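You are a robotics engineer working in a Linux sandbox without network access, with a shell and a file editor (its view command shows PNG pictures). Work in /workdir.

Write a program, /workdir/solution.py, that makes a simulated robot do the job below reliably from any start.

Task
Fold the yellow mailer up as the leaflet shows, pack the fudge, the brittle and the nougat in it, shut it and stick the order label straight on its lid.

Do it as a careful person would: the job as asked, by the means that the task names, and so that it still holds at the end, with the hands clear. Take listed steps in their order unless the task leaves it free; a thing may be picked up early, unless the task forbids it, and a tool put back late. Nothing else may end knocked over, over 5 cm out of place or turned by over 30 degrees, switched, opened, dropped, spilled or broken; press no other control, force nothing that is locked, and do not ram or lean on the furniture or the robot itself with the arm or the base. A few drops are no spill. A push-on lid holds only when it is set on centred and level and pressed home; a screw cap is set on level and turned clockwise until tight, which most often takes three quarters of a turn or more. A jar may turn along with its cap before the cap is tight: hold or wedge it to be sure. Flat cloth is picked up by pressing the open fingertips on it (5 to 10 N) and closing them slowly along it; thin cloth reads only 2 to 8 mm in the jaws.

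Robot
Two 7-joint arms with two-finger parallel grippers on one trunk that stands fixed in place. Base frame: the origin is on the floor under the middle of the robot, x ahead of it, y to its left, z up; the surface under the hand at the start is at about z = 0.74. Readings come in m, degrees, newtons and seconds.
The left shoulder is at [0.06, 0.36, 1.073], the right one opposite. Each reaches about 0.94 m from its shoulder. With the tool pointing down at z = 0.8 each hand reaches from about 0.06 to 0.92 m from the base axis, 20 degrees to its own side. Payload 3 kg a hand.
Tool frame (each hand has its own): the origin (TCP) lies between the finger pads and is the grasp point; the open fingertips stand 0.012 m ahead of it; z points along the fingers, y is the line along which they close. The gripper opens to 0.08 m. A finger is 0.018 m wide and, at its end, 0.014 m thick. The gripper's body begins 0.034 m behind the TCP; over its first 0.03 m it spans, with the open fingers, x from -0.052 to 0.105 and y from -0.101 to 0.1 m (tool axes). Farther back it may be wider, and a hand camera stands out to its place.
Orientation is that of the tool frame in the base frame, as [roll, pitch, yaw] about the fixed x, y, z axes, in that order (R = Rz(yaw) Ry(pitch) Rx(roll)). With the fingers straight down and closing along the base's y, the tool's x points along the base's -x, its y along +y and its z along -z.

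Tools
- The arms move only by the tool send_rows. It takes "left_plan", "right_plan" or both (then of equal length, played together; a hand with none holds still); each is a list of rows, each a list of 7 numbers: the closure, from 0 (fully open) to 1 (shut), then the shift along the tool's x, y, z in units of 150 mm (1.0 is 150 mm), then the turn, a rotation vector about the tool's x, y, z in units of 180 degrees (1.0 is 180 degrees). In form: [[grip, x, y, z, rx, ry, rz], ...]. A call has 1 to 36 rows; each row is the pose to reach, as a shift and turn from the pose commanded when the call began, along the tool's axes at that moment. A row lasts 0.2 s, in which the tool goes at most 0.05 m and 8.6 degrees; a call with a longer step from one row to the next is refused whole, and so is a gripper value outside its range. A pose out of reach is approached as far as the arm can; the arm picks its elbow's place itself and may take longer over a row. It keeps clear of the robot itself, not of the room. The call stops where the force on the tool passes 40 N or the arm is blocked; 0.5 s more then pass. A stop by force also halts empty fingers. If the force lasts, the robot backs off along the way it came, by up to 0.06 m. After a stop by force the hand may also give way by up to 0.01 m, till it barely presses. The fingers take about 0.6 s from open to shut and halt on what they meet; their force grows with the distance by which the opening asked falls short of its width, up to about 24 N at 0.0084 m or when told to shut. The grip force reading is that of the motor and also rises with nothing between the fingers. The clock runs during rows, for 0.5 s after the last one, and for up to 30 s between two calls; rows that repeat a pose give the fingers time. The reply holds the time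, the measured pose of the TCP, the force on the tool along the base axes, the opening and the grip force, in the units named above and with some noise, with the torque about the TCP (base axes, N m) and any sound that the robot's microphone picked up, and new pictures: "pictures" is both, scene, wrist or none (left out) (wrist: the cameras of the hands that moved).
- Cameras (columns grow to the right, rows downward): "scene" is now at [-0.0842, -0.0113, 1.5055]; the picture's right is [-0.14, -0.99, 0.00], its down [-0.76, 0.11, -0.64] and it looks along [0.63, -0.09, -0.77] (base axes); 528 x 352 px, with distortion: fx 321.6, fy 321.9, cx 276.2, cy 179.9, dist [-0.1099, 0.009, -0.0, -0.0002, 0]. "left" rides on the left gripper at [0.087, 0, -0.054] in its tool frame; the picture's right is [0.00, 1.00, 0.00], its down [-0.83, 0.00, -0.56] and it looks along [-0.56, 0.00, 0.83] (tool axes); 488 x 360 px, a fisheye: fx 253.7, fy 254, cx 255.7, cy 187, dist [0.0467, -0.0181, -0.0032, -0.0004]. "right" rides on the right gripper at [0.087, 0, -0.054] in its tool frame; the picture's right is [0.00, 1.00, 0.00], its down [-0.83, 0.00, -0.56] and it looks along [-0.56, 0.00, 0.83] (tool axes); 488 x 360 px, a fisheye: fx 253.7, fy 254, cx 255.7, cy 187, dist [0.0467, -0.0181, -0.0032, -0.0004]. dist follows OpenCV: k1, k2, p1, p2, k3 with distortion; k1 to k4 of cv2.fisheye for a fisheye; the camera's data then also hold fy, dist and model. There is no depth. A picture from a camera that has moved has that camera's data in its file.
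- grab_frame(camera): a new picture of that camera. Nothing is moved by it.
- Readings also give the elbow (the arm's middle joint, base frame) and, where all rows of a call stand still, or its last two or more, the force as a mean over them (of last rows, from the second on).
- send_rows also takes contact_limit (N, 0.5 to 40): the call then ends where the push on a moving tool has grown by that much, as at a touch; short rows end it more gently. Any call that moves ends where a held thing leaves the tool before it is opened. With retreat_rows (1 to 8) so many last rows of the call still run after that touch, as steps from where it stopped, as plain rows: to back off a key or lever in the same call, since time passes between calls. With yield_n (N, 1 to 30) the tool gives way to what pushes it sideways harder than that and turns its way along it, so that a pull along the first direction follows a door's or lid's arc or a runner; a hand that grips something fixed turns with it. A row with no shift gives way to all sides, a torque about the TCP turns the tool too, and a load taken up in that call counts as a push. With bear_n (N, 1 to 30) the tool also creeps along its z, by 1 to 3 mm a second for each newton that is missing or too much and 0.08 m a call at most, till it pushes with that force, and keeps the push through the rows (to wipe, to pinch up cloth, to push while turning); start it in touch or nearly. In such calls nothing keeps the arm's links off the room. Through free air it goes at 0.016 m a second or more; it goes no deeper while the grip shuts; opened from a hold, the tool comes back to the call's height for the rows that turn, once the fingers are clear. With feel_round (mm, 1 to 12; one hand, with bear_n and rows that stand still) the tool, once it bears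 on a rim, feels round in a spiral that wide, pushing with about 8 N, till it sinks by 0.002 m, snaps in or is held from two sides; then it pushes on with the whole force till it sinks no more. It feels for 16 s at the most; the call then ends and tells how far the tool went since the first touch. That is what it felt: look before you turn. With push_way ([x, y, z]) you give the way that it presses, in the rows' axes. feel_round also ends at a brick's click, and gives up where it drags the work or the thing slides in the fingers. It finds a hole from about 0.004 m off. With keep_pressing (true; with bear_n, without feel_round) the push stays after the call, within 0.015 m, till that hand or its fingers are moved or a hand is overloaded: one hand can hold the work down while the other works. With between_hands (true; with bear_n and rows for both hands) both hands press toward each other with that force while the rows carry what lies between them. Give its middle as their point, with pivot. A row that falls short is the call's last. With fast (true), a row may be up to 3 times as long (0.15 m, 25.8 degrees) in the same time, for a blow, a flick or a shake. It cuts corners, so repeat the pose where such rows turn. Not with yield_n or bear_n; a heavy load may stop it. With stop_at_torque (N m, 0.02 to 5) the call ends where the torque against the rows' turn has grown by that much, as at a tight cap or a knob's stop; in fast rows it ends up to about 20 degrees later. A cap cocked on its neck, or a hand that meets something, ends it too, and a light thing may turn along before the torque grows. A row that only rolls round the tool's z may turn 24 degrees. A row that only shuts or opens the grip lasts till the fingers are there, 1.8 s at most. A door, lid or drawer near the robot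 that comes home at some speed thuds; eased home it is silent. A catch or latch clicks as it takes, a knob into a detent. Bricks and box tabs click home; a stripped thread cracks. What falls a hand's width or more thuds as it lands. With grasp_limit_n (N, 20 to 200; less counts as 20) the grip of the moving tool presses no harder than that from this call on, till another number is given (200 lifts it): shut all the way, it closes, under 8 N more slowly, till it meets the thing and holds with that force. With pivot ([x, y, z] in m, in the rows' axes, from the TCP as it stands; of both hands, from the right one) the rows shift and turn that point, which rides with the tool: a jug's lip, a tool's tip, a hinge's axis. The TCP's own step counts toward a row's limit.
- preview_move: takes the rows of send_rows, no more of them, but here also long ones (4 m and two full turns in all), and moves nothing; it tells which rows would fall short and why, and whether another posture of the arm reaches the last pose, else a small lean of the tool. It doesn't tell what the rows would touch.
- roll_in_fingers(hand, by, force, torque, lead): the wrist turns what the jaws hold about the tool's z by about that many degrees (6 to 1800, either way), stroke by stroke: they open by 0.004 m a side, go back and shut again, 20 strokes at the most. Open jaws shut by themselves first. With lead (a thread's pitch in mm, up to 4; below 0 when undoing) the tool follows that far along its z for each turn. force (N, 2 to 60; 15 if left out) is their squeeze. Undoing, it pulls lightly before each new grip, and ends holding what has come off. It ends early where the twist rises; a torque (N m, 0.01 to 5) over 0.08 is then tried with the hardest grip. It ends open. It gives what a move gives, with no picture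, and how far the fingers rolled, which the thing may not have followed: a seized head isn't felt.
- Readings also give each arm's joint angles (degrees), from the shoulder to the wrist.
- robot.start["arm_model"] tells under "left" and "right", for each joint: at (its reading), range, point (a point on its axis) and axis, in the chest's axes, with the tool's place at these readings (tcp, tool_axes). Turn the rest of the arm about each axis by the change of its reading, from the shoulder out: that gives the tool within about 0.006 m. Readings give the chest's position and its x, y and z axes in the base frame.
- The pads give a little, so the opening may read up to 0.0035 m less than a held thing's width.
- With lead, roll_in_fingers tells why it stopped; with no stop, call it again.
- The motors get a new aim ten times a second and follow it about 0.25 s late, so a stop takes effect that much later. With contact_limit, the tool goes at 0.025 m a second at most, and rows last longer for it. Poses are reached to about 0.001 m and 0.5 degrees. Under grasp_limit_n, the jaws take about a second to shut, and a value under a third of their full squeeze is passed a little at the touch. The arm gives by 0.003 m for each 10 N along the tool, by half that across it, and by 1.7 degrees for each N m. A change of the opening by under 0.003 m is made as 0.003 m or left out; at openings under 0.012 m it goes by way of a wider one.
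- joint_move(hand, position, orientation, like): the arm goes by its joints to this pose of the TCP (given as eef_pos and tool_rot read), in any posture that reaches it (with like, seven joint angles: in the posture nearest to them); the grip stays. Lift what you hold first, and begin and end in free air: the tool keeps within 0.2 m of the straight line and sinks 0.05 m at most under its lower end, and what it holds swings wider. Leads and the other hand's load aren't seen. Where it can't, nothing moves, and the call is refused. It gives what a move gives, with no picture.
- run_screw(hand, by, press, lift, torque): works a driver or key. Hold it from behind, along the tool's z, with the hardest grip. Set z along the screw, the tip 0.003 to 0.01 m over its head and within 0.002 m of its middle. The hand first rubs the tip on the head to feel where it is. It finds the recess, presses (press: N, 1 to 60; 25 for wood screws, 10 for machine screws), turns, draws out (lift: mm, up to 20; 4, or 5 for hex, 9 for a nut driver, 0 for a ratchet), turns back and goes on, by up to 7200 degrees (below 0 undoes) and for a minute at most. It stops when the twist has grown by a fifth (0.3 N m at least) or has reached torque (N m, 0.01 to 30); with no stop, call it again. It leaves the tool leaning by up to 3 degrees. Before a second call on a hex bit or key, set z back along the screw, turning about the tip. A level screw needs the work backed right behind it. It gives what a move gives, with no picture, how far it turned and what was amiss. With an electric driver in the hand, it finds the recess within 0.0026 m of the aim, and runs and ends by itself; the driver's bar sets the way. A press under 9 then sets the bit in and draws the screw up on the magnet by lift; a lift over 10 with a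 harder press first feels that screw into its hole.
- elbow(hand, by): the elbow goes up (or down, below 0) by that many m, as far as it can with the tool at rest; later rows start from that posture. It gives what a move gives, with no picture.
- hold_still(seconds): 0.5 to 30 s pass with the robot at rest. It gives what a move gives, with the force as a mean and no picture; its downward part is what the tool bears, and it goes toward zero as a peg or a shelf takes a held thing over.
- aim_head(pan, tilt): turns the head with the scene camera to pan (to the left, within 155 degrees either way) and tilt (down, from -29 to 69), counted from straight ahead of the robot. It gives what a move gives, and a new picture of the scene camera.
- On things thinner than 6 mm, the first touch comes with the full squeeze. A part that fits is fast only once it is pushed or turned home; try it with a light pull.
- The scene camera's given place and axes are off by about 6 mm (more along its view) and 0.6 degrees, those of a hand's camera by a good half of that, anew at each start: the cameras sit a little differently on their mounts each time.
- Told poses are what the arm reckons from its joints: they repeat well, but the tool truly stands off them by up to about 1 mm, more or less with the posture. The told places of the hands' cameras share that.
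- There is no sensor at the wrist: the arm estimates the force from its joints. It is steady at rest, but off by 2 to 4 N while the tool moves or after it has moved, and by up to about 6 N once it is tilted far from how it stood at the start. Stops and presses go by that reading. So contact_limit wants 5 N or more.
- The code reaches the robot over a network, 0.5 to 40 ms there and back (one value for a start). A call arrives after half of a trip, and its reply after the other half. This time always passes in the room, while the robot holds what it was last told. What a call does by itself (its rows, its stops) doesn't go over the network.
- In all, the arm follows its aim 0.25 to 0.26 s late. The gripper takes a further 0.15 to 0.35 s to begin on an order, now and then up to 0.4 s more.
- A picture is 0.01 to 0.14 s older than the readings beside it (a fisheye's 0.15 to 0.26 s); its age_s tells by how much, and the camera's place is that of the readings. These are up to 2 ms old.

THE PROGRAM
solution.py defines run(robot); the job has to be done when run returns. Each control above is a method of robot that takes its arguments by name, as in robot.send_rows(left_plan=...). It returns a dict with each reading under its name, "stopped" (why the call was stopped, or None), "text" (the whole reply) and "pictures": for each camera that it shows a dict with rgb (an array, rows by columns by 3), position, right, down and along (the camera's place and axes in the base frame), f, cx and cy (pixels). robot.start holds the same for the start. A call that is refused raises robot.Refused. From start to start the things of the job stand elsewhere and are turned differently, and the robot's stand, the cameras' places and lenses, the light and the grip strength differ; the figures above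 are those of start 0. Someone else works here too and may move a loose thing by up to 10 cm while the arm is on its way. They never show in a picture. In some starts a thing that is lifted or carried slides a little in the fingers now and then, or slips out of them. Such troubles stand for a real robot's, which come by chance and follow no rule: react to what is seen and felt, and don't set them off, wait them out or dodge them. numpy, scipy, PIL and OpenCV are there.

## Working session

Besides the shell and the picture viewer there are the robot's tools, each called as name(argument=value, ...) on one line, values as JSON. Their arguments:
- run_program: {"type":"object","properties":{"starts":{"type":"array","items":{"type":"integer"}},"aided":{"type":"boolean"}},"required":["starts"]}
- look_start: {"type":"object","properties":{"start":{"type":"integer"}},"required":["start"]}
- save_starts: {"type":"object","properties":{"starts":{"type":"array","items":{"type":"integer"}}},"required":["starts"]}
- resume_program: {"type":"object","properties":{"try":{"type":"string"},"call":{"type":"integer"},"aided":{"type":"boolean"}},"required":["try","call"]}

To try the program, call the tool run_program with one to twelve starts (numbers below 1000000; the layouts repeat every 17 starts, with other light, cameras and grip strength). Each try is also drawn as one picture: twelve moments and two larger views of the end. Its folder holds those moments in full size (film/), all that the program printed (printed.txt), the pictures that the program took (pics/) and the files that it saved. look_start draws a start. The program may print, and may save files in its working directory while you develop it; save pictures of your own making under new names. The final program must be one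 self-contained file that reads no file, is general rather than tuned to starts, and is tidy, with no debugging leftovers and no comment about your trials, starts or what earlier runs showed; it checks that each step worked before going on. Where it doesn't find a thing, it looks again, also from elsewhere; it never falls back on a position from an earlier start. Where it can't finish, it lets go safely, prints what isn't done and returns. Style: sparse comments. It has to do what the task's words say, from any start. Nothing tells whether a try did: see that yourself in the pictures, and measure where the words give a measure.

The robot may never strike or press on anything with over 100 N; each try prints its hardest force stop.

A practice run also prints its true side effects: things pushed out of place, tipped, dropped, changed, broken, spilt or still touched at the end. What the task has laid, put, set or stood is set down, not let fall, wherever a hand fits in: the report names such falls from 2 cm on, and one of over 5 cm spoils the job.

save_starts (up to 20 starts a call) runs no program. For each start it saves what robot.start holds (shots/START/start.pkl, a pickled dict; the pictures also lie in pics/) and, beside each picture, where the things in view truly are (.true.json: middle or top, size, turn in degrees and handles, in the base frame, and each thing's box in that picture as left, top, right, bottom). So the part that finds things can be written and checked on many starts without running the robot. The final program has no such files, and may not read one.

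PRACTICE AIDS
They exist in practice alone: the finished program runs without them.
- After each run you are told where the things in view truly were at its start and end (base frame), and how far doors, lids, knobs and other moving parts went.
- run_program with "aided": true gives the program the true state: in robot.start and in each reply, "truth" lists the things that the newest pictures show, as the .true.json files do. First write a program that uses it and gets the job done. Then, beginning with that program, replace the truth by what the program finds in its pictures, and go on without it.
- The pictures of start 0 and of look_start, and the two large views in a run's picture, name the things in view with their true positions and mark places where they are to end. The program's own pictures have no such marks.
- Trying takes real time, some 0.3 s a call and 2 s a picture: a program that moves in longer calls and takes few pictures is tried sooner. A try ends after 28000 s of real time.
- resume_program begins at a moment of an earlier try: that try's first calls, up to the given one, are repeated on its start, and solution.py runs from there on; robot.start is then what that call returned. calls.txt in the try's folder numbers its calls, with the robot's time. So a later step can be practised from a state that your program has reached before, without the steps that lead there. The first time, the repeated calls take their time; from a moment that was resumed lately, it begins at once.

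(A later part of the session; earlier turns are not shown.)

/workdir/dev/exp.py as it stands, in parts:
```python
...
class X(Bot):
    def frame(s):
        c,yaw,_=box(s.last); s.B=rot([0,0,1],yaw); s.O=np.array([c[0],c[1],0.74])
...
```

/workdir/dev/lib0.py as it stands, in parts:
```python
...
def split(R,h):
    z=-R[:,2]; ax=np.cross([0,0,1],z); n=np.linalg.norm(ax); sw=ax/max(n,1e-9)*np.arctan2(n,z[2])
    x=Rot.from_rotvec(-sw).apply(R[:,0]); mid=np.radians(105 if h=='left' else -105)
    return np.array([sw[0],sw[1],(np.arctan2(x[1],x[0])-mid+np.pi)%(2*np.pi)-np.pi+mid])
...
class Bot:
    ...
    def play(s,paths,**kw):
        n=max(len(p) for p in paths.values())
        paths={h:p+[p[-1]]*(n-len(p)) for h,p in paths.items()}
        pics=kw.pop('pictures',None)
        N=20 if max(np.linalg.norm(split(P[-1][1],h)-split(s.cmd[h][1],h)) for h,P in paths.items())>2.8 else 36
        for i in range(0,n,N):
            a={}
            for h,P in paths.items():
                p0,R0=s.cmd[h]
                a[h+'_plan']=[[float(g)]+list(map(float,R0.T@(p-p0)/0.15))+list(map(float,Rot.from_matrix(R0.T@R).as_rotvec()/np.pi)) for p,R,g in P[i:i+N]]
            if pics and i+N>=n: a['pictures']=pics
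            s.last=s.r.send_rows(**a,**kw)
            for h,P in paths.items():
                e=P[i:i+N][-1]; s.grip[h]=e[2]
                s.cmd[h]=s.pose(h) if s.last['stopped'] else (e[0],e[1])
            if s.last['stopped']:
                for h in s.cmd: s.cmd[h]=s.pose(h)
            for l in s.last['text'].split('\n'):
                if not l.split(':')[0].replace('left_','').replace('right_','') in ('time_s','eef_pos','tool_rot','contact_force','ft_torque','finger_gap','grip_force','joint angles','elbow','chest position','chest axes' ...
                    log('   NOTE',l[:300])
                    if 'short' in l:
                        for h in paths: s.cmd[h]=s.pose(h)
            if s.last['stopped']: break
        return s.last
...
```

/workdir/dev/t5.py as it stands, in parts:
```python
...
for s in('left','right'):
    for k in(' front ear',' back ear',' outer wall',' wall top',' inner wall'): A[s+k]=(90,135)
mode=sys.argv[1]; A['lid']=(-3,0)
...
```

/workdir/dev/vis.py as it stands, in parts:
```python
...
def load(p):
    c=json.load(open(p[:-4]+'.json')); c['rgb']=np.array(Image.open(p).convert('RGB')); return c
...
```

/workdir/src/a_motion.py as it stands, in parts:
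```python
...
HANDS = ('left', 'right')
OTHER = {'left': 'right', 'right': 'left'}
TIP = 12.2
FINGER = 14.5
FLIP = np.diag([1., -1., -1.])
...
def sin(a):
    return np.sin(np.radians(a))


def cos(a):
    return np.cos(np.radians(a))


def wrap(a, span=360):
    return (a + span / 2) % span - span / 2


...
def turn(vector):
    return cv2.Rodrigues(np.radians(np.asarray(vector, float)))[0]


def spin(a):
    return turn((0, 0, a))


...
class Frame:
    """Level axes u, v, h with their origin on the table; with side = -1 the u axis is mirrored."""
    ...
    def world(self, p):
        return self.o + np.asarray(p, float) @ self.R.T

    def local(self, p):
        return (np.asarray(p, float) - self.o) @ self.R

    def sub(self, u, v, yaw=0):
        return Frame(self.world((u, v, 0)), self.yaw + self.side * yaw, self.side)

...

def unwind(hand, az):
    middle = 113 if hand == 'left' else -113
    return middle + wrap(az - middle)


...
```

View /workdir/v/a.png

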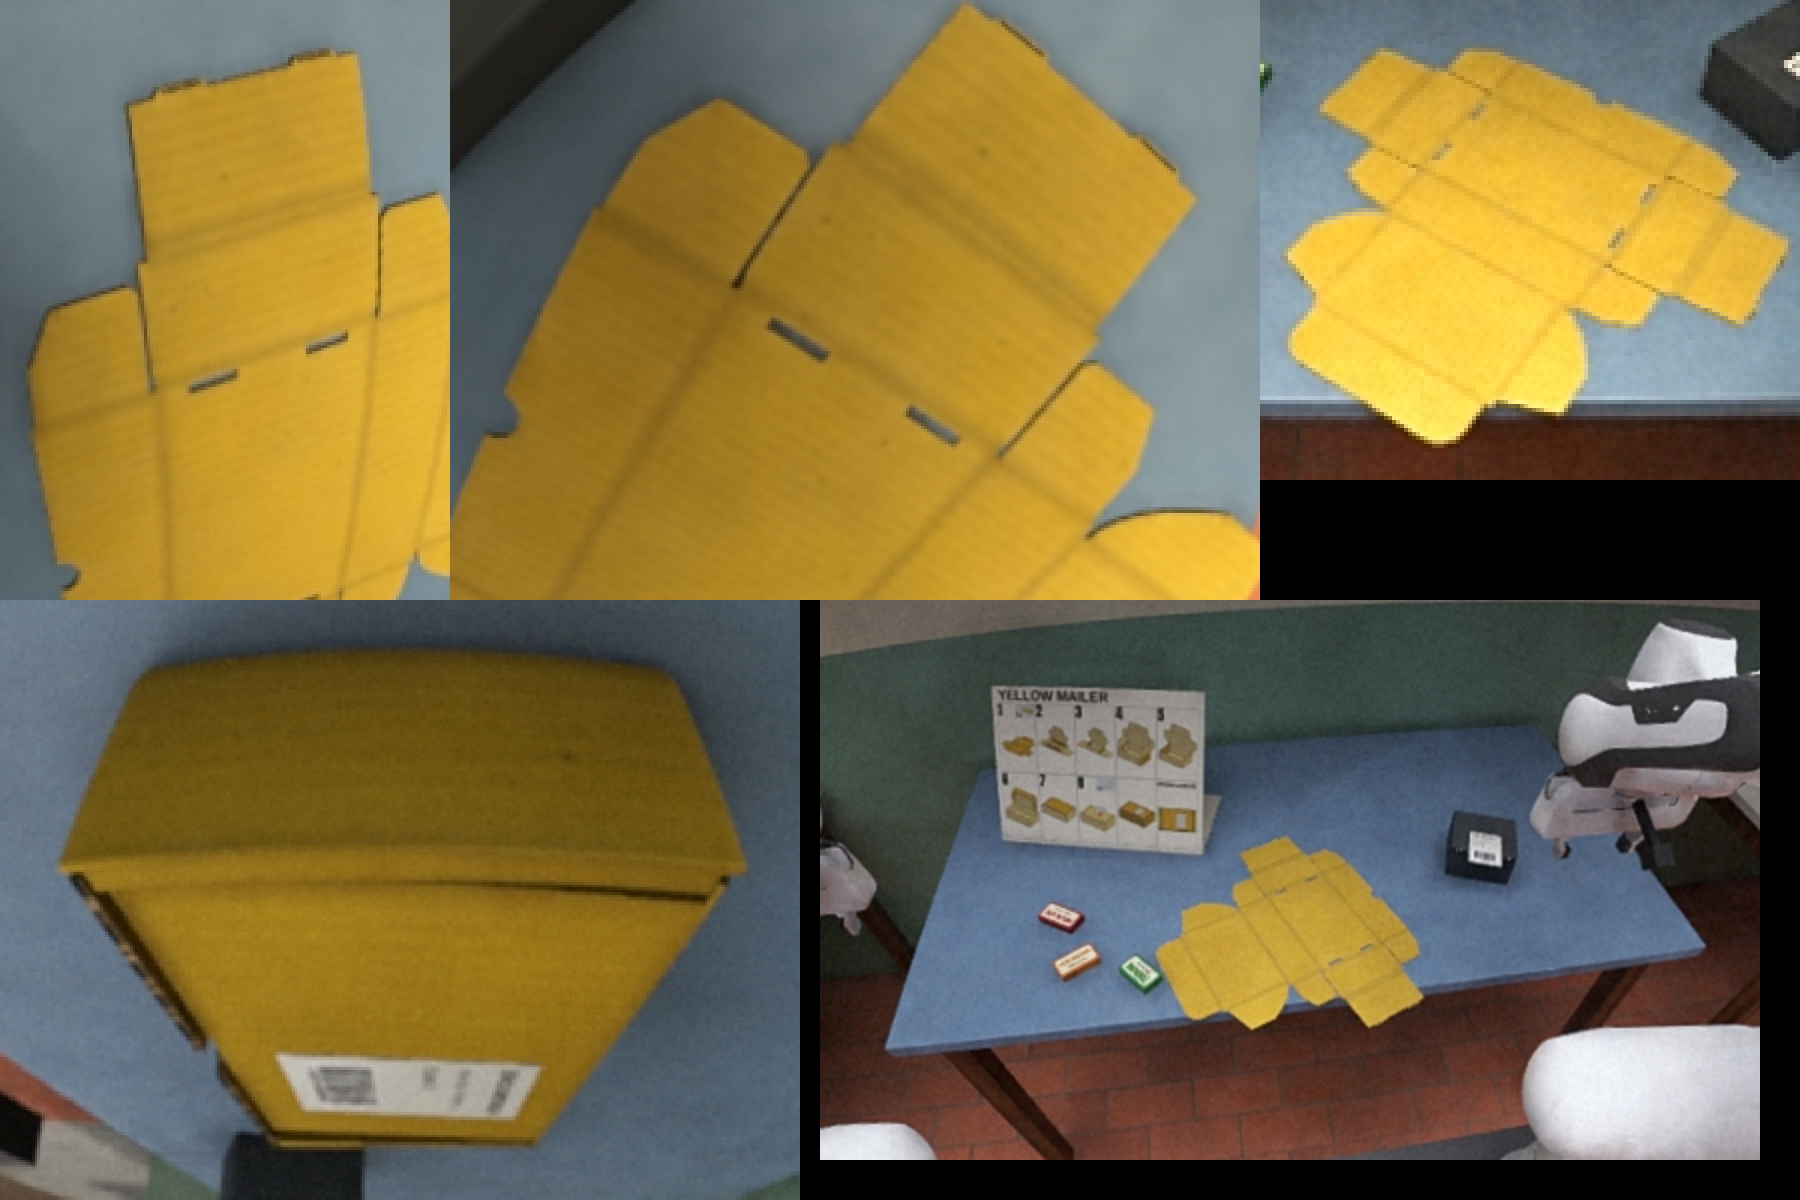

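```bash
cd /workdir; cat > src/b_vision.py <<'E'


def rectangle(u0, u1, v0, v1):
    return [(u0, v0), (u1, v0), (u1, v1), (u0, v1)]


def dieline():
    """Each panel of the flat mailer: the panel it hangs on, a point and the axis of its crease, its outline."""
    ear = np.array([(95, 61), (145, 61), (149, 65), (149, 99), (124, 114), (95, 115.5)])
    wing = np.array([(87, 120), (100, 123), (112, 132), (125, 150), (135, 168), (135, 207), (87, 224)])
    corner = np.array([(81, 232.7), (81, 266), (79, 274), (73, 282), (62, 285.5)])
    notch = [(10 * cos(t), 10 * sin(t) - 117.3) for t in range(180, -1, -45)]
    panels = {'floor': (None, (0, 0), (1, 0), rectangle(-98.3, 98.3, -58.9, 58.9)),
              'front': ('floor', (0, -58.9), (-1, 0), [(-95, -58.9), (-95, -117.3), *notch, (95, -117.3), (95, -58.9)]),
              'back': ('floor', (0, 58.9), (1, 0), rectangle(-95, 95, 58.9, 118.4)),
              'lid': ('back', (0, 118.4), (1, 0), rectangle(-87, 87, 118.4, 232.7)),
              'flap': ('lid', (0, 232.7), (1, 0), [*corner, *corner[::-1] * (-1, 1)])}
    for side in (1, -1):
        for name, parent, u, shape in (
                ('front ear', 'front', 94.9, ear * (1, -1)), ('back ear', 'back', 94.9, ear), ('wing', 'lid', 87, wing),
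                ('outer', 'floor', 98.3, rectangle(98.3, 157.4, -60, 60)),
                ('top', ('outer', side), 157.4, rectangle(157.4, 164.1, -56, 56)),
                ('inner', ('top', side), 164.1, [(164.1, -56), (222, -53), (222, 53), (164.1, 56)])):
            panels[name, side] = parent, (side * u, 0), (0, -side), np.array(shape) * (side, 1)
    return panels


def rim(shape, step=6):
    """Points along an outline, and the outward normal at each."""
    a = np.c_[shape, np.zeros(len(shape))]
    b = np.roll(a, -1, 0)
    sense = np.sign(np.cross(a, b)[:, 2].sum())
    points, normals = [], []
    for p, q in zip(a, b):
        n = int(np.ceil(np.linalg.norm(q - p) / step))
        points += list(p + np.arange(n)[:, None] / n * (q - p))
        normals += [sense * np.cross(q - p, (0, 0, 1)) / np.linalg.norm(q - p)] * n
    return np.array(points), np.array(normals)


PANELS = dieline()
RIMS = {name: rim(panel[3]) for name, panel in PANELS.items()}
CARD = 2.8


class Mailer:
    """Where the mailer's floor lies and how far each crease is folded."""

    def __init__(self, frame, folds=None):
        self.frame, self.folds = frame, {**dict.fromkeys(list(PANELS)[1:], 0.), **(folds or {})}

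    def but(self, frame=None, folds=None):
        return Mailer(frame or self.frame, {**self.folds, **(folds or {})})

    def faces(self):
        """Per panel its outline, the outward normals and the normal of its face, in the room."""
        placed, faces = {None: (self.frame.R, self.frame.world((0, 0, CARD / 2)))}, []
        for name, (parent, point, axis, _) in PANELS.items():
            R, origin = placed[parent]
            fold, point = turn(self.folds.get(name, 0) * np.array([*axis, 0])), np.array([*point, 0])
            R, origin = placed[name] = R @ fold, origin + R @ (point - fold @ point)
            faces.append((RIMS[name][0] @ R.T + origin, RIMS[name][1] @ R.T, R[:, 2]))
        return faces


def sample(image, pixels, outside=0):
    x, y = (np.float32(pixels[..., i]).reshape(len(pixels), -1) for i in (0, 1))
    values = cv2.remap(image, x, y, cv2.INTER_LINEAR, borderValue=outside)
    return values.reshape(pixels.shape[:-1] + image.shape[2:])


class View:
    """A picture with its camera. `mount` is the camera's shift, turn and edge bias against what the robot tells."""

    def __init__(self, picture, mount):
        self.picture, self.mount = picture, mount
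        self.place = 1000 * np.array(picture['position'])
        self.axes = np.array([picture[k] for k in ('right', 'down', 'along')]).T
        self.rgb = np.float32(picture['rgb'])
        soft = cv2.GaussianBlur(self.rgb, (0, 0), 0.7)
        r, g, b = soft.transpose(2, 0, 1)
        coolness = (b - r) / (r + g + b + 30)
        self.hue, self.saturation, self.value = cv2.cvtColor(soft / 255, cv2.COLOR_RGB2HSV).transpose(2, 0, 1)
        self.blue = np.float32(coolness > 0.5 * np.percentile(np.r_[coolness[coolness > 0.04], 0.1], 60))
        self.yellow = np.float32((abs(self.hue - 46) < 12) & (self.saturation > 0.5) & (self.value > 0.1))
        self.yellowness = self.rgb[..., :2].min(2) - self.rgb[..., 2]

    def project(self, points):
        d = ((points - self.place) @ self.axes - self.mount[:3]) @ turn(self.mount[3:6])
        c, k = self.picture, self.picture['dist']
        radius = np.hypot(d[..., 0], d[..., 1]) + 1e-9
        t = np.minimum(np.arctan2(radius, d[..., 2]), 1.3 if c['model'] == 'fisheye' else 1.0)
        if c['model'] == 'fisheye':
            xy = d[..., :2] * (t * np.polyval([*k[3::-1], 1], t * t) / radius)[..., None]
        else:
            xy = d[..., :2] * (np.tan(t) / radius)[..., None]
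            r2 = (xy * xy).sum(-1, keepdims=True)
            skew = np.array([k[3], k[2]])
            xy = xy * (np.polyval([k[4], k[1], k[0], 1], r2) + 2 * xy @ skew[:, None]) + r2 * skew
        return xy * (c['f'], c['fy']) + (c['cx'], c['cy'])

    def plan(self, image, frame, u, v, h):
        """The image as a map of the level plane at height h, with rows along u and columns along v."""
        return sample(image, self.project(frame.world(np.stack(np.broadcast_arrays(u[:, None], v, h), -1))))

    def lit(self, faces, thickness):
        return np.vstack([p + np.sign((self.place - p[0]) @ face) * face * thickness / 2 for p, _, face in faces])

    def mask(self, faces):
        mask = np.zeros(self.blue.shape, np.uint8)
        ends = np.cumsum([len(face[0]) for face in faces])
        for outline in np.split(np.int32(self.project(self.lit(faces, CARD)) * 8), ends[:-1]):
            cv2.fillPoly(mask, [outline], 1, shift=3)
        return mask

    def match(self, faces):
        return float(((self.yellow - self.blue) * self.mask(faces)).sum())

    def edges(self, faces, thickness, reach, shade, inside, outside):
        """Which outline points show as an edge within reach pixels, where, the normals there, and how many should."""
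        points, normals = self.lit(faces, thickness), np.vstack([face[1] for face in faces])
        planes = np.vstack([np.cross(n, face) for _, n, face in faces])
        at = self.project(points)
        along = self.project(points + planes) - at
        across = along[:, ::-1] * (1, -1) / (np.linalg.norm(along, axis=1, keepdims=True) + 1e-9)
        across *= np.sign(((self.project(points + normals) - at) * across).sum(1, keepdims=True))
        bare = sample(np.float32(self.mask(faces)), at[:, None] + across[:, None] * [[2.5], [5]], 1).max(1) < 0.5
        steps = np.arange(-reach - 5, reach + 5.1, 0.5)
        lines = at[:, None] + across[:, None] * steps[:, None]
        profile, ins, outs = (sample(image, lines) for image in (shade, inside, outside))
        drop = profile[:, 8:-12] - profile[:, 12:-8]
        good = drop * (ins[:, 6:-14] > 0.5) * (np.maximum(outs[:, 15:-5], outs[:, 20:]) > 0.5)
        good *= 1 - 0.4 * abs(steps[10:-10]) / reach
        best = good.argmax(1)
        k = np.flatnonzero(bare & (good.max(1) > 12) & (best > 0) & (best < drop.shape[1] - 1))
        a, b, c = (drop[k, best[k] + i] for i in (-1, 0, 1))
        shift = steps[10 + best[k]] + np.clip(0.25 * (c - a) / np.maximum(2 * b - a - c, 1e-3), -0.5, 0.5)
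        due = bare & (sample(np.maximum(inside, outside), lines[:, [len(steps) // 2 - 6, len(steps) // 2 + 6]]).min(1) > 0.5)
        return k, at[k] + across[k] * shift[:, None], across[k], due


def fit(views, faces, start, spread, thickness, images, reaches=(10, 6, 4, 3, 3)):
    """Fits the outline faces(x) to the edges in the views. Returns x, its errors and the share of edges that agree."""
    x = np.array(start, float)
    for reach in reaches:
        now = faces(x)
        found = [view.edges(now, thickness, reach, *images(view)) for view in views]

        def misses(y):
            shape = faces(y)
            return [((view.project(view.lit(shape, thickness)[k]) - at) * across).sum(1) + view.mount[6]
                    for view, (k, at, across, _) in zip(views, found)]
        miss = np.concatenate(misses(x))
        J = np.array([(np.concatenate(misses(x + d)) - miss) / 0.01 for d in 0.01 * np.eye(len(x))]).T
        step, prior = np.zeros(len(x)), 1 / np.square(spread)
        for scale in np.geomspace(reach, reach / 5, 6):
            weights = 0.5 / (1 + np.square((miss + J @ step) / scale))
            H = J.T * weights @ J + np.diag(prior)
            step = -np.linalg.solve(H, J.T @ (weights * miss) + prior * (x - start))
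        x += step
    near = sum((due[k] & (abs(m) < 1.5)).sum() for m, (k, _, _, due) in zip(misses(x), found))
    return x, np.sqrt(np.diag(np.linalg.inv(H))), near / max(sum(f[3].sum() for f in found), 40)


def card_images(view):
    return view.yellowness, view.yellow, view.blue


def slide(views, box, reach, swing):
    """The nearby place at which the mailer covers the most yellow and the least table."""
    for step, by in ((15, 6), (5, 2), (2, 1)):
        faces = box.faces()
        points = np.vstack([np.vstack([0.9 * p[::3] + 0.1 * p.mean(0), 0.5 * (p[::8] + p.mean(0))]) for p, _, _ in faces])
        middle = points.mean(0) * (1, 1, 0)
        line = np.arange(-(reach // step), reach // step + 1) * step
        shifts = np.array([(x, y, 0) for x in line for y in line])
        angles = np.arange(-(swing // by), swing // by + 1) * by
        scores = np.array([sum(sample(view.yellow - view.blue, view.project(
            (points - middle) @ spin(a).T + middle + shifts[:, None])).sum(1) for view in views) for a in angles])
        i, j = np.unravel_index(np.argmax(scores - 0.01 * (abs(angles)[:, None] + abs(shifts).sum(1))), scores.shape)
        box = box.but(Frame(spin(angles[i]) @ (box.frame.o - middle) + middle + shifts[j], box.frame.yaw + angles[i]))
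        reach, swing = step, by
    return box


def refine(views, box, loose):
    """The mailer fitted to the views with the creases in `loose` free, and the share of its edges that agree."""
    def shaped(x):
        return box.but(Frame((*x[:2], TABLE), x[2]), dict(zip(loose, x[3:])))
    start = [*box.frame.o[:2], box.frame.yaw, *(box.folds[name] for name in loose)]
    x, _, share = fit(views, lambda x: shaped(x).faces(), start, [20, 20, 10, *loose.values()], CARD, card_images)
    return shaped(x), share


def calibrate(views, box):
    """Fits the flat mailer and all the cameras' mounts together."""
    mounts = list({id(view.mount): view.mount for view in views}.values())
    spread = [(4, 4, 4, 0.5, 0.5, 0.5, 0.3)] * len(mounts)

    def faces(x):
        for mount, values in zip(mounts, x[3:].reshape(-1, 7)):
            mount[:] = values
        return Mailer(Frame((*x[:2], TABLE), x[2])).faces()
    start = np.r_[box.frame.o[:2], box.frame.yaw, np.zeros(7 * len(mounts))]
    x, _, share = fit(views, faces, start, np.r_[30, 30, 10, np.ravel(spread)], CARD, card_images, (16, 10, 6, 4, 3, 3))
    return Mailer(Frame((*x[:2], TABLE), x[2])), share


def find_blank(view):
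    x, y = np.arange(100, 1000, 5.), np.arange(-700, 700, 5.)
    blobs, count = ndimage.label(ndimage.binary_opening(view.plan(view.yellow, ROOM, x, y, CARD) > 0.5, iterations=2))
    sizes = np.bincount(blobs.ravel(), minlength=2)[1:] * 25
    if sizes.max() < 40000:
        return None
    i, j = np.mean(np.nonzero(blobs == sizes.argmax() + 1), 1)
    return slide([view], Mailer(Frame((x[0] + 5 * i, y[0] + 5 * j - 50, TABLE), 0)), 45, 180)
E
python - <<'E'
s=open('/workdir/src/a_motion.py').read()
if 'TABLE' not in s:
    s=s.replace("TIP = 12.2\n","TABLE = 740\nTIP = 12.2\n").replace("def unwind(hand","ROOM = Frame((0, 0, TABLE), 0)\n\n\ndef unwind(hand")
    open('/workdir/src/a_motion.py','w').write(s)
E
cat > dev/v1.py <<'E'
import pickle,glob,time,sys
from PIL import Image
exec(open('/workdir/src/a_motion.py').read()+open('/workdir/src/b_vision.py').read())
def overlay(view,faces,k=2):
    im=cv2.resize(np.uint8(view.rgb),None,fx=k,fy=k,interpolation=cv2.INTER_CUBIC)
    for p in view.project(view.lit(faces,CARD)):
        q=np.int32((p+.5)*k-.5+.5)
        if 0<=q[0]<im.shape[1] and 0<=q[1]<im.shape[0]: im[q[1],q[0]]=(255,0,0)
    return im
def sheet(I,cols,path='/workdir/v/a.png',s=1):
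    w,h=max(i.shape[1] for i in I),max(i.shape[0] for i in I); o=Image.new('RGB',(w*cols,h*-(-len(I)//cols)))
    for k,i in enumerate(I): o.paste(Image.fromarray(i),(k%cols*w,k//cols*h))
    o.resize((int(o.size[0]*s),int(o.size[1]*s))).save(path)
def data(d):
    D=pickle.load(open(d+'/data.pkl','rb')); M={c:np.zeros(7) for c in ('scene','left','right')}
    return {(t,c):View(p,M[c]) for t,c,p,_,_ in D},M,D[-1][4]
if __name__=='__main__':
  np.set_printoptions(suppress=True,precision=2,linewidth=200)
  for d in sorted(glob.glob('/workdir/runs/052*')):
    V,M,K=data(d); t=K['yellow mailer']; T=np.r_[np.array(t['centre'][:2])*1000,t['yaw']]; t0=time.time()
    err=lambda b: np.r_[b.frame.o[:2]-T[:2],wrap(b.frame.yaw-T[2])]
    b=find_blank(V['clear','scene']); t1=time.time()
    use=[V['clear','scene']]+[V[t,c] for t in ('near','side','far') for c in HANDS]
    c,share=calibrate(use,b); print(d[-8:],err(b),err(c),round(share,2),round(t1-t0,1),round(time.time()-t1,1)); print(*M.values())
    print('  single',*[err(refine([v],c,{})[0]) for v in use])
  sheet([overlay(v,c.faces()) for v in use[:4]],2)
E
python dev/v1.py
```

```text
2_start0 [ 8.91 -8.19 -1.  ] [-0.16  0.69 -0.35] 0.99 0.2 0.4
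[-0.94  1.69 -0.05 -0.36 -0.26 -0.19  0.29] [-0.99 -4.21  1.86  0.05  0.25  0.38  0.54] [ 2.68  0.16  0.91 -0.17  0.28  0.34  0.53]
  single [-0.17  0.62 -0.37] [-0.16  0.63 -0.37] [-0.32  0.38 -0.32] [ 0.04  0.86 -0.37] [-0.17  0.61 -0.37] [-0.11  0.95 -0.28] [-0.28  0.51 -0.33]
_start11 [ 1.31 11.    0.  ] [-0.79  1.32 -0.37] 0.99 0.2 0.4
[ 1.1   0.55 -1.13 -0.1   0.42  0.05  0.27] [-1.61  0.79  2.26 -0.36  0.31  0.29  0.31] [-1.85  3.42  0.19 -0.08 -0.12  0.2   0.3 ]
  single [-0.8   1.37 -0.36] [-0.34  1.56 -0.35] [-0.91  0.93 -0.31] [-0.88  1.59 -0.44] [-1.02  1.05 -0.42] [-0.88  1.33 -0.37] [-0.75  1.26 -0.33]
_start13 [-8.3   2.35 -1.  ] [-0.19  0.07 -0.56] 0.99 0.2 0.4
[ 0.2  -1.72  2.25  0.3   0.   -0.15  0.32] [ 0.03  0.05 -3.9   0.02  0.2  -0.01  0.16] [ 1.65 -0.88 -4.18  0.17  0.03  0.1   0.17]
  single [-0.28  0.17 -0.6 ] [-0.13  0.03 -0.56] [-0.03 -0.73 -0.58] [ 0.04  0.46 -0.56] [-0.3  -0.23 -0.54] [-0.35  1.01 -0.53] [-0.34 -0.14 -0.53]
2_start2 [4.43 1.72 1.  ] [ 0.72 -0.54  0.24] 1.0 0.2 0.4
[ 1.11  0.63 -1.21  0.06  0.18 -0.13  0.2 ] [ 2.36  1.51  7.19 -0.33  0.06  0.17  0.2 ] [ 0.14 -0.41 -0.07 -0.3   0.13 -0.21  0.33]
  single [ 0.74 -0.52  0.2 ] [0.84 0.13 0.24] [ 0.83 -0.86  0.28] [0.4  0.13 0.19] [ 0.91 -0.72  0.2 ] [ 0.52 -0.51  0.22] [ 0.78 -1.42  0.26]
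2_start4 [ 5.55 12.1   0.  ] [-0.    0.21  0.16] 1.0 0.2 0.4
[ 3.27 -0.48 -0.64 -0.21  0.42 -0.18  0.26] [ 1.55  2.6  -2.46 -0.51 -0.02 -0.13  0.49] [2.41 1.81 3.9  0.18 0.4  0.16 0.51]
  single [0.04 0.37 0.07] [0.11 0.83 0.14] [-0.09 -0.42  0.24] [0.1  0.48 0.1 ] [ 0.06 -0.05  0.16] [0.02 1.02 0.19] [-0.22 -0.44  0.18]
2_start7 [-1.28 -0.47  0.  ] [-0.21 -0.11  0.14] 0.98 0.2 0.3
[ 0.44 -0.36  2.4  -0.09  0.   -0.5   0.39] [ 0.75 -0.5  -0.01 -0.15  0.26  0.3   0.4 ] [ 3.81  0.51 -0.22 -0.21  0.18 -0.06  0.13]
  single [-0.55 -0.16  0.02] [-0.74 -0.35  0.15] [-0.37 -0.11  0.14] [ 0.05 -0.28  0.18] [-0.19  0.    0.15] [-0.31 -0.17  0.1 ] [0.15 0.06 0.15]
```

```bash
cd /workdir; cat > src/b_things.py <<'E'


SWEETS = {'fudge': (357, 74), 'brittle': (22, 70), 'nougat': (125, 66)}
LABEL = rim(rectangle(-28, 28, -40, 40), 3)
FEEDER = 75


def wrapper(view, name):
    hue = SWEETS[name][0]
    return np.float32(abs(wrap(view.hue - hue)) < (45 if name == 'nougat' else 12)) * np.clip(3 * view.saturation - 0.6, 0, 1)


def find_sweet(view, name, where, near=ROOM, reach=None):
    """A frame on the middle of the sweet with u along it, or None. `where` tells at which points it may lie."""
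    step = 1.5 if reach else 3.
    u, v = (np.arange(-reach, reach, step),) * 2 if reach else (np.arange(150, 1000, step), np.arange(-750, 850, step))
    points = near.world(np.stack(np.broadcast_arrays(u[:, None], v, 0), -1))
    colour = view.plan(wrapper(view, name), near, u, v, 11) * where(points)
    blobs, count = ndimage.label(cv2.morphologyEx(np.uint8(colour > 0.3), cv2.MORPH_CLOSE, np.ones((3, 3))))
    for blob in np.argsort(-ndimage.sum(colour, blobs, range(1, count + 1)))[:4] + 1:
        i, j = np.nonzero(blobs == blob)
        middle, size, angle = cv2.minAreaRect(np.float32(np.c_[u[i], v[j]]))
        if -12 < max(size) - SWEETS[name][1] < 24 and 32 < min(size) < 60 and len(i) * step ** 2 > 600:
            return near.sub(*middle, angle + 90 * (size[1] > size[0]))
    return None


def label_face(frame, h):
    return [(frame.world(LABEL[0] + (0, 0, h)), LABEL[1] @ frame.R.T, np.array([0, 0, 1.]))]


def paper_images(view):
    white = view.rgb.min(2)
    paper = np.float32((view.saturation < 0.33) & (view.value > 0.25)) * (1 - view.blue)
    return white, paper, 1 - paper


def fit_label(view, frame, h):
    """The label's frame, with v away from its barcode, and the share of its edges that agree."""
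    def shaped(x):
        return Frame((*x[:2], TABLE), x[2])
    x, _, share = fit([view], lambda x: label_face(shaped(x), h), [*frame.o[:2], frame.yaw], [20, 20, 15], 0, paper_images,
                      (20, 12, 6, 4, 3))
    return shaped(x), share


def find_label(view, where):
    """The label's frame on its feeder, or None."""
    x, y = np.arange(150, 1000, 4.), np.arange(-850, 750, 4.)
    table = np.median(view.value[view.blue > 0])
    dark = view.plan(np.float32(view.value < 0.55 * table), ROOM, x, y, FEEDER)
    white = view.plan(paper_images(view)[1] * (view.value > 0.55 * table), ROOM, x, y, FEEDER)
    allowed = where(ROOM.world(np.stack(np.broadcast_arrays(x[:, None], y, 0), -1)))
    grid = np.stack(np.meshgrid(*[np.arange(-132, 133, 4.)] * 2, indexing='ij'), -1)
    best = 0.9, None
    for yaw in range(0, 360, 5):
        u, v = (grid @ spin(yaw)[:2, :2]).transpose(2, 0, 1)
        paper = (abs(u) < 28) & (abs(v) < 40)
        case = (abs(u) < 60) & (abs(v - 43) < 59) & ~paper
        around = (abs(u) < 80) & (abs(v - 33) < 90) & ~paper & ~case
        score = allowed * (cv2.filter2D(white, -1, paper / paper.sum()) +
                           cv2.filter2D(dark, -1, case / case.sum() - 0.3 * around / around.sum()))
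        i, j = np.unravel_index(score.argmax(), score.shape)
        if score[i, j] > best[0]:
            best = score[i, j], Frame((x[i], y[j], TABLE), yaw)
    return best[1]


class Table:
    """Maps of how far each place is from the table's edge, the leaflet and the feeder."""
    x, y = np.arange(0, 1200, 5.), np.arange(-900, 900, 5.)

    def __init__(self, view):
        blue = ndimage.binary_opening(view.plan(view.blue, ROOM, self.x, self.y, 0) > 0.5, iterations=2)
        blobs, _ = ndimage.label(blue)
        sizes = np.bincount(blobs.ravel())
        blue &= (sizes > 0.15 * sizes[1:].max())[blobs]
        top = cv2.fillConvexPoly(np.zeros(blue.shape, np.uint8), cv2.convexHull(cv2.findNonZero(np.uint8(blue))), 1)
        self.maps = {'edge': self.distance(top == 0) - 12}
        paper = (view.plan(view.saturation, ROOM, self.x, self.y, 0) < 0.45) & ~blue & (self.maps['edge'] > 10)
        paper &= view.plan(view.value, ROOM, self.x, self.y, 0) > 0.55 * np.median(view.value[view.blue > 0])
        blobs, _ = ndimage.label(ndimage.binary_opening(ndimage.binary_closing(paper, iterations=2), iterations=2))
        sizes = np.bincount(blobs.ravel(), minlength=2)
        leaflet = np.uint8(blobs == sizes[1:].argmax() + 1) * (sizes[1:].max() * 25 > 10000)
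        if leaflet.any():
            cv2.fillConvexPoly(leaflet, cv2.convexHull(cv2.findNonZero(leaflet)), 1)
        self.maps['leaflet'] = self.distance(leaflet > 0)

    @staticmethod
    def distance(taken):
        return np.float32(5 * (ndimage.distance_transform_edt(~taken) - ndimage.distance_transform_edt(taken)))

    def add_feeder(self, label):
        u, v, _ = label.local(np.stack(np.broadcast_arrays(self.x[:, None], self.y, 0), -1)).transpose(2, 0, 1)
        self.maps['feeder'] = self.distance((abs(u) < 62) & (abs(v - 43) < 61) | (abs(u) < 30) & (abs(v) < 42))

    def room(self, kind, points):
        i, j = (np.clip(np.int32((points[..., n] - axis[0]) / 5 + 0.5), 0, len(axis) - 1) for n, axis in enumerate((self.x, self.y)))
        return self.maps[kind][i, j]

    def open(self, points):
        return (self.room('edge', points) > 0) & (self.room('leaflet', points) > 0)
E
sed -i "s#+open('/workdir/src/b_vision.py').read())#+open('/workdir/src/b_vision.py').read()+open('/workdir/src/b_things.py').read())#" dev/v1.py
cat > dev/v2.py <<'E'
from v1 import *
np.set_printoptions(suppress=True,precision=1,linewidth=200); I=[]
def err(f,t,span=360): return None if f is None else np.r_[f.o[:2]-np.array(t['centre'][:2])*1000,wrap(f.yaw-t['yaw'],span)]
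for d in sorted(glob.glob('/workdir/runs/052*')):
    V,M,K=data(d); S=V['clear','scene']; b=find_blank(S)
    c,share=calibrate([S]+[V[t,c] for t in ('near','side','far') for c in HANDS],b); t0=time.time()
    T=Table(S); L=find_label(S,T.open); print(d[-8:],'label',err(L,K['order label']),*[(err(f,K['order label']),round(s,2)) for f,s in (fit_label(V[n,'right'],L,FEEDER) for n in ('fudge','brittle'))]); T.add_feeder(L)
    for n in SWEETS:
        f=find_sweet(S,n,T.open); print('   ',n,err(f,K[n],180),err(f and find_sweet(V[n,'left'],n,T.open,f,130),K[n],180))
    im=np.uint8(S.plan(S.rgb,ROOM,T.x,T.y,0))
    for k,m in T.maps.items(): im[abs(m)<6]=(255,0,0)
    if 'leaflet' in K:
        t=K['leaflet']; F=Frame((*np.array(t['centre'][:2])*1000,740),t['yaw']); P=F.world(rim(rectangle(-210,210,-96,96),5)[0]); im[np.int32(P[:,0]/5).clip(0,239),np.int32((P[:,1]+900)/5)]=(0,255,0)
    I.append(im[::-1,::-1].copy()); print(round(time.time()-t0,1))
sheet(I,3,s=1.6)
E
cd dev; python v2.py
```

```text
2_start0 label [-2.  4.  5.] (array([ 0.9, -0. , -0. ]), np.float64(0.93)) (array([ 1. , -0.2, -0. ]), np.float64(0.98))
    fudge [ -6.8 -12.7 -28. ] [2.3 0.3 0. ]
    brittle [-1.9 -1.7 -0.4] [ 1.5  0.6 -0.4]
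    nougat None None
0.9
_start11 label [-4.  4.  5.] (array([-0.3,  1.1,  0.1]), np.float64(0.98)) (array([-0.3,  1.1,  0.3]), np.float64(0.99))
    fudge None None
    brittle [-19.4  -2.2  14.8] None
    nougat [-8.1 -1.7 -2.2] [ 1.4  1.  -2.2]
0.9
_start13 label [-5.  1.  2.] (array([ 0.5,  1. , -0.5]), np.float64(0.83)) (array([ 0.5,  1.1, -0.5]), np.float64(0.89))
    fudge None None
    brittle [-0.6  2.  -0.3] [ 0.8 -1.1 -0.3]
    nougat [ -8.4 -10.1 -20.6] [ 0.3 -1.1 -1. ]
0.9
2_start2 label [2. 1. 7.] (array([ 1.8, -0.2,  0.7]), np.float64(0.97)) (array([ 1.6, -0.1,  0.7]), np.float64(0.98))
    fudge None None
    brittle [-3.3 -3.5  0.7] [0.7 1.  0.7]
    nougat [-20.  -3.  26.] None
0.9
2_start4 label [-1.  4.  2.] (array([0.9, 0. , 0.8]), np.float64(0.93)) (array([0.8, 0.1, 0.9]), np.float64(0.93))
    fudge [-10.9 -13.6 -22.7] [ 1.5 -0.1  0.2]
    brittle [-1.1 -2.7 -0.6] [-1.7 -1.  -0.6]
    nougat [-8.9 -9.3  1.1] [0.3 0.  1.1]
0.9
2_start7 label [0. 0. 1.] (array([ 0.6,  1.3, -0.5]), np.float64(0.9)) (array([ 0.4,  1.4, -0.6]), np.float64(0.93))
    fudge None None
    brittle None None
    nougat None None
0.9
```

View /workdir/v/a.png

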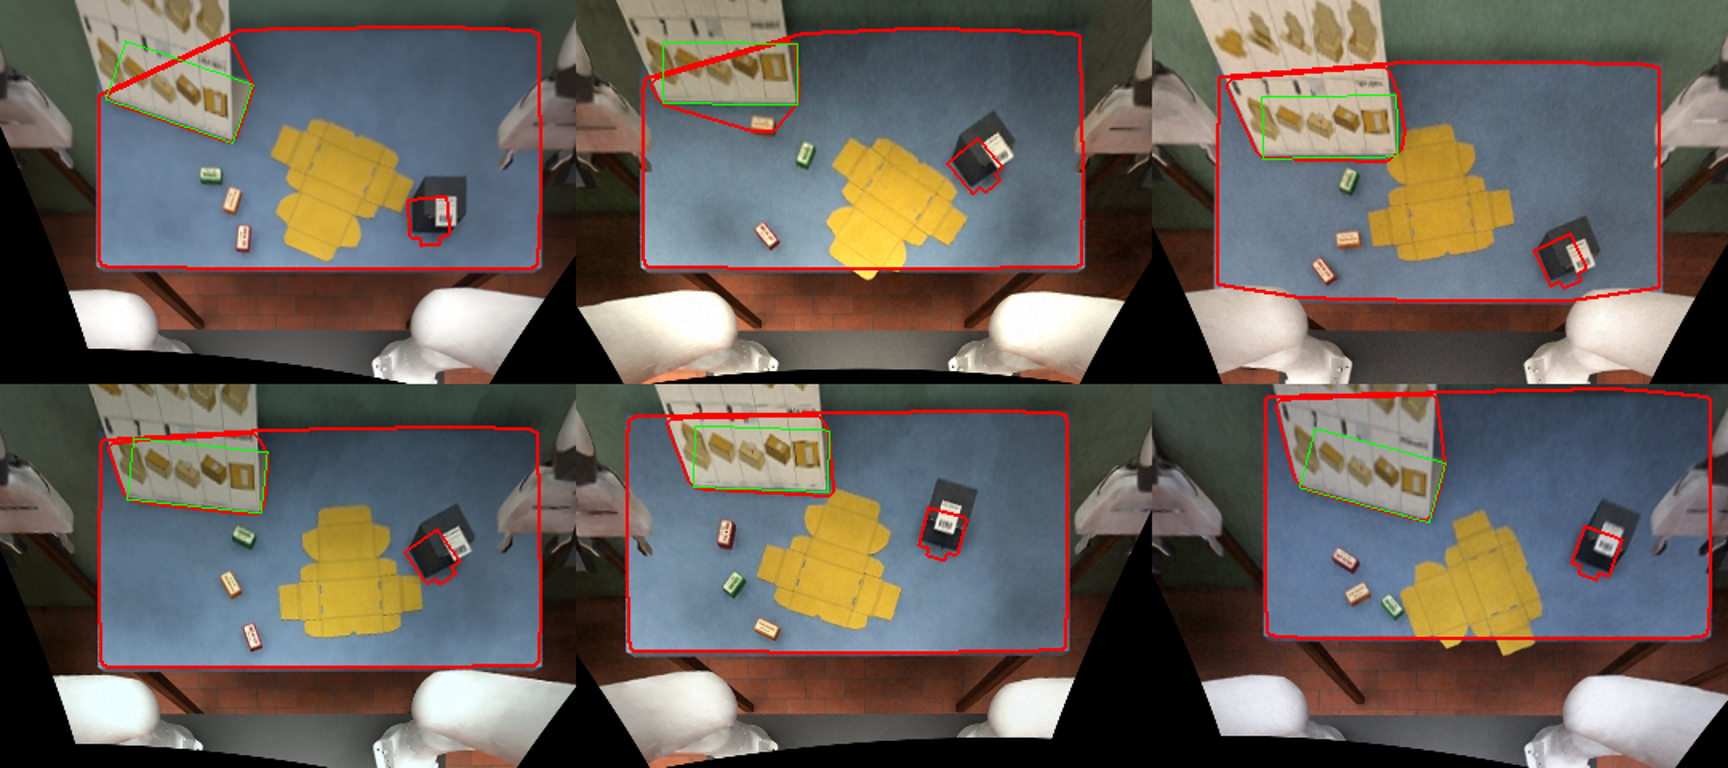

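```bash
cd /workdir; cat > src/b_things.py <<'E'


SWEETS = {'fudge': (350, 22, 74), 'brittle': (25, 11, 70), 'nougat': (120, 50, 66)}
LABEL = rim(rectangle(-28, 28, -40, 40), 3)
FEEDER = 75


def spots(frame, u, v):
    return frame.world(np.stack(np.broadcast_arrays(u[:, None], v, 0), -1))


def best_match(layers, masks, allowed, near, u, v, size, angles):
    """Turns and shifts a template over the layers; masks(u, v) gives its regions and their weights for each layer."""
    line = np.arange(-(size // (u[1] - u[0])), size // (u[1] - u[0]) + 1) * (u[1] - u[0])
    grid = np.stack(np.meshgrid(line, line, indexing='ij'), -1)
    best = 0, None
    for yaw in angles:
        kernels = [sum(w * m / m.sum() for w, m in regions) for regions in masks(*(grid @ spin(yaw)[:2, :2]).transpose(2, 0, 1))]
        score = allowed * sum(cv2.filter2D(np.float32(layer), -1, kernel) for layer, kernel in zip(layers, kernels))
        i, j = np.unravel_index(score.argmax(), score.shape)
        if score[i, j] > best[0]:
            best = score[i, j], near.sub(u[i], v[j], yaw)
    return best


def find_sweet(view, name, where, near=ROOM, reach=None):
    """A frame on the middle of the sweet with u along it, or None. `where` tells at which points it may lie."""
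    u, v = (np.arange(-reach, reach, 1.5),) * 2 if reach else (np.arange(150, 1000, 3.), np.arange(-750, 850, 3.))
    colours = {k: (abs(wrap(view.hue - hue)) < width) * np.clip(5 * view.saturation - 0.6, 0, 1)
               for k, (hue, width, _) in SWEETS.items()}
    thing = (1 - view.blue) * (1 - view.yellow)
    layers = [view.plan(np.float32(image), near, u, v, 10) for image in (thing, 2 * colours[name] - sum(colours.values()))]
    length = SWEETS[name][2] / 2

    def masks(u, v):
        body, wide = (abs(u) < length + 2) & (abs(v) < 22), (abs(u) < length + 12) & (abs(v) < 32)
        return [(1, body), (-0.9, wide & ~body)], [(0.7, body & ((abs(u) > length - 8) | (abs(v) > 12))), (-0.7, wide & ~body)]
    score, found = best_match(layers, masks, where(spots(near, u, v)), near, u, v, 60, range(0, 180, 3 if reach else 10))
    return found if score > 0.75 else None


def paper_images(view):
    paper = np.float32((view.saturation < 0.33) & (view.value > 0.25)) * (1 - view.blue)
    return view.rgb.min(2), paper, 1 - paper


def fit_label(view, frame, h):
    """The label's frame, with v away from its barcode, and the share of its edges that agree."""
    def face(x):
        placed = Frame((*x[:2], TABLE), x[2])
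        return [(placed.world(LABEL[0] + (0, 0, h)), LABEL[1] @ placed.R.T, np.array([0, 0, 1.]))]
    x, _, share = fit([view], face, [*frame.o[:2], frame.yaw], [20, 20, 15], 0, paper_images, (20, 12, 6, 4, 3))
    return Frame((*x[:2], TABLE), x[2]), share


def find_label(view, where):
    """The label's frame on its feeder, or None."""
    x, y = np.arange(150, 1000, 4.), np.arange(-850, 750, 4.)
    dark = np.float32(view.value < 0.55 * np.median(view.value[view.blue > 0]))
    layers = [view.plan(image, ROOM, x, y, FEEDER) for image in (paper_images(view)[1] * (1 - dark), dark)]

    def masks(u, v):
        paper, case = (abs(u) < 28) & (abs(v) < 40), (abs(u) < 60) & (abs(v - 43) < 59)
        return [(1, paper)], [(1, case & ~paper), (-0.3, (abs(u) < 80) & (abs(v - 33) < 90) & ~paper & ~case)]
    score, found = best_match(layers, masks, where(spots(ROOM, x, y)), ROOM, x, y, 132, range(0, 360, 5))
    return found if score > 0.9 else None


def largest(mask, least=0):
    blobs, _ = ndimage.label(mask)
    sizes = np.bincount(blobs.ravel(), minlength=2)[1:]
    return np.isin(blobs, 1 + np.flatnonzero(sizes >= max(least * sizes.max(), 1) if least else sizes == max(sizes.max(), 1)))


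def hull(mask):
    filled = np.zeros(mask.shape, np.uint8)
    return cv2.fillConvexPoly(filled, cv2.convexHull(cv2.findNonZero(np.uint8(mask))), 1) > 0 if mask.any() else mask


class Table:
    """Maps of how far each place is from the table's edge, the leaflet and the feeder."""
    x, y = np.arange(0, 1200, 5.), np.arange(-900, 900, 5.)

    def __init__(self, view, blank):
        dark = view.value < 0.55 * np.median(view.value[view.blue > 0])
        blue, other = (view.plan(np.float32(image), ROOM, self.x, self.y, 0) > 0.5
                       for image in (view.blue, (1 - view.blue) * (1 - view.mask(blank.faces())) * ~dark))
        top = hull(largest(ndimage.binary_opening(blue, iterations=2), 0.15))
        leaflet = ndimage.binary_opening(ndimage.binary_fill_holes(other & top), np.ones((13, 13)))
        leaflet = ndimage.binary_dilation(largest(leaflet), iterations=5, mask=other & top)
        self.maps = {'edge': self.distance(~top) - 12, 'leaflet': self.distance(hull(leaflet))}

    @staticmethod
    def distance(taken):
        if not taken.any():
            return np.full(taken.shape, 999, np.float32)
        return np.float32(5 * (ndimage.distance_transform_edt(~taken) - ndimage.distance_transform_edt(taken)))

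    def add_feeder(self, label):
        u, v, _ = label.local(spots(ROOM, self.x, self.y)).transpose(2, 0, 1)
        self.maps['feeder'] = self.distance((abs(u) < 62) & (abs(v - 43) < 61) | (abs(u) < 30) & (abs(v) < 42))

    def room(self, kind, points):
        i, j = (np.clip(np.int32((points[..., n] - axis[0]) / 5 + 0.5), 0, len(axis) - 1) for n, axis in enumerate((self.x, self.y)))
        return self.maps[kind][i, j]

    def open(self, points):
        return (self.room('edge', points) > 0) & (self.room('leaflet', points) > 0)
E
cd dev; sed -i 's/T=Table(S);/T=Table(S,c);/' v2.py; sed -i 's/^for d in sorted/_bm=best_match\nimport v1\ndef bm(*a):\n    r=_bm(*a); print(round(r[0],2),end=" "); return r\nv1.best_match=bm\nfor d in sorted/' v2.py; python v2.py
```

```text
1.74 2_start0 label [-2.  4.  5.] (array([ 0.9, -0. , -0. ]), np.float64(0.93)) (array([ 1. , -0.2, -0. ]), np.float64(0.98))
0.94 1.17     fudge [-1.  0.  5.] [ 1.   0.5 -1. ]
0.97 1.26     brittle [-1.  1. -2.] [ 0.3  1.6 -2. ]
1.01 1.25     nougat [ 2. -1.  3.] [ 1.5 -2.   3. ]
2.4
1.75 _start11 label [-4.  4.  5.] (array([-0.3,  1.1,  0.1]), np.float64(0.98)) (array([-0.3,  1.1,  0.3]), np.float64(0.99))
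0.79 1.07     fudge [-6. -7.  1.] [-1.2 -0.3  1. ]
0.83 1.27     brittle [-14.  -2.  -2.] [-0.6 -0.8 -2. ]
1.01 1.21     nougat [-1.  3.  1.] [2.6 1.2 1. ]
2.3
1.79 _start13 label [-5.  1.  2.] (array([ 0.5,  1. , -0.5]), np.float64(0.83)) (array([ 0.5,  1.1, -0.5]), np.float64(0.89))
0.72     fudge None None
0.93 1.1     brittle [-91.  86. -66.] [0.4 0.8 0. ]
0.94 1.21     nougat [0. 2. 1.] [-3.1 -0.6  1. ]
2.1
1.77 2_start2 label [2. 1. 7.] (array([ 1.8, -0.2,  0.7]), np.float64(0.97)) (array([ 1.6, -0.1,  0.7]), np.float64(0.98))
1.03 1.03     fudge [ 1. -2.  1.] [-2. -1.  1.]
1.02 1.42     brittle [-4. -5.  1.] [-0.1  1.3  1. ]
1.12 0.9     nougat [-2. -3. -4.] [-0.7  0.3  2. ]
2.3
1.76 2_start4 label [-1.  4.  2.] (array([0.9, 0. , 0.8]), np.float64(0.93)) (array([0.8, 0.1, 0.9]), np.float64(0.93))
0.69     fudge None None
0.97 1.23     brittle [ 1.  0. -4.] [-2.  -1.2 -1. ]
1.08 1.25     nougat [ 0. -1. -2.] [ 1.4 -0.9 -2. ]
2.1
1.73 2_start7 label [0. 0. 1.] (array([ 0.6,  1.3, -0.5]), np.float64(0.9)) (array([ 0.4,  1.4, -0.6]), np.float64(0.93))
0.91 1.15     fudge [-1.  0.  3.] [-1.2  0.7  0. ]
0.95 1.32     brittle [-1. -2.  0.] [ 1.7 -1.6  0. ]
1.01 1.3     nougat [ 1.  0. -1.] [ 1.1  0.7 -1. ]
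2.3
```

```bash
cd /workdir/dev; cat > v3.py <<'E'
from v1 import *
import json
def starts():
    for d in sorted(glob.glob('/workdir/shots/*'),key=lambda d:int(d.split('/')[-1])):
        s=pickle.load(open(d+'/start.pkl','rb')); t=json.load(open(glob.glob(d+'/pics/*scene.true.json')[0])); t=t if isinstance(t,list) else t['things']
        yield int(d.split('/')[-1]),s,{x['name']:x for x in t}
def frame(t): return Frame((*np.array(t['centre'][:2])*1000,740),t['yaw'])
if __name__=='__main__':
  I=[]; np.set_printoptions(suppress=True,precision=2,linewidth=200)
  for n,s,K in starts():
    S=View(s['pictures']['scene'],np.zeros(7)); tab=np.median(S.rgb[S.blue>0],0); row=[]
    for k in SWEETS:
        if k not in K: I.append(np.zeros((100,140,3),np.uint8)); continue
        F=frame(K[k]); u,v=np.arange(-70,70.),np.arange(-50,50.); im=S.plan(S.rgb,F,u,v,10); wb=np.clip(im/tab*(100,128,165),0,255)
        I.append(np.uint8(wb).transpose(1,0,2).copy())
        m=wb[40:100,32:68].mean((0,1)); row.append(np.round(cv2.cvtColor(np.float32(m[None,None]/255),cv2.COLOR_RGB2HSV)[0,0],2))
    print(n,tab/tab.mean(),*row)
  sheet(I,12)
E
python v3.py
```

```text
0 [0.82 0.99 1.19] [8.38 0.16 0.78] [31.48  0.26  0.78] [138.67   0.26   0.49]
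1 [0.9  1.01 1.09] [356.3    0.14   0.69] [29.5   0.29  0.68] [131.41   0.21   0.69]
2 [0.8  1.01 1.19] [10.72  0.17  0.84] [33.5   0.28  0.77] [102.68   0.2    0.49]
3 [0.87 1.   1.13] [5.13 0.24 0.69] [30.98  0.35  0.64] [123.71   0.25   0.53]
4 [0.83 1.01 1.16] [2.06 0.27 0.56] [33.46  0.3   0.82] [128.57   0.27   0.46]
5 [0.92 0.99 1.09] [12.58  0.08  0.71] [60.9   0.12  0.76] [141.19   0.18   0.72]
6 [0.85 1.01 1.13] [11.94  0.22  0.75] [35.23  0.26  0.86] [111.79   0.18   0.64]
7 [0.79 0.97 1.24] [10.18  0.26  0.64] [31.11  0.31  0.79] [115.61   0.18   0.78]
8 [0.89 0.99 1.12] [7.87 0.23 0.66] [30.94  0.3   0.68] [128.53   0.2    0.55]
9 [0.88 1.   1.12] [14.33  0.18  0.84] [33.71  0.23  0.83] [125.54   0.16   0.75]
10 [0.88 1.01 1.11] [11.14  0.21  0.57] [32.38  0.31  0.72] [135.39   0.26   0.55]
11 [0.86 1.02 1.12] [10.41  0.19  0.82] [28.73  0.34  0.5 ] [126.3    0.22   0.45]
12 [0.82 0.98 1.2 ] [9.73 0.14 0.79] [33.37  0.2   0.72] [121.2    0.16   0.61]
13 [0.87 1.   1.13] [15.55  0.16  0.81] [35.93  0.21  0.87] [117.09   0.15   0.73]
14 [0.84 1.01 1.15] [4.94 0.1  0.69] [43.52  0.13  0.76] [140.57   0.18   0.73]
15 [0.86 1.   1.14] [355.59   0.14   0.64] [18.59  0.21  0.48] [147.03   0.19   0.54]
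16 [0.84 1.   1.16] [4.74 0.22 0.56] [24.27  0.35  0.5 ] [143.97   0.21   0.55]
26 [0.84 0.98 1.18] [359.59   0.21   0.61] [24.92  0.3   0.64] [136.67   0.24   0.57]
43 [0.83 0.99 1.18] [1.25 0.11 0.79] [31.87  0.2   0.74] [142.95   0.17   0.76]
60 [0.8  0.99 1.21] [1.96 0.23 0.63] [27.56  0.35  0.69] [137.19   0.27   0.56]
```

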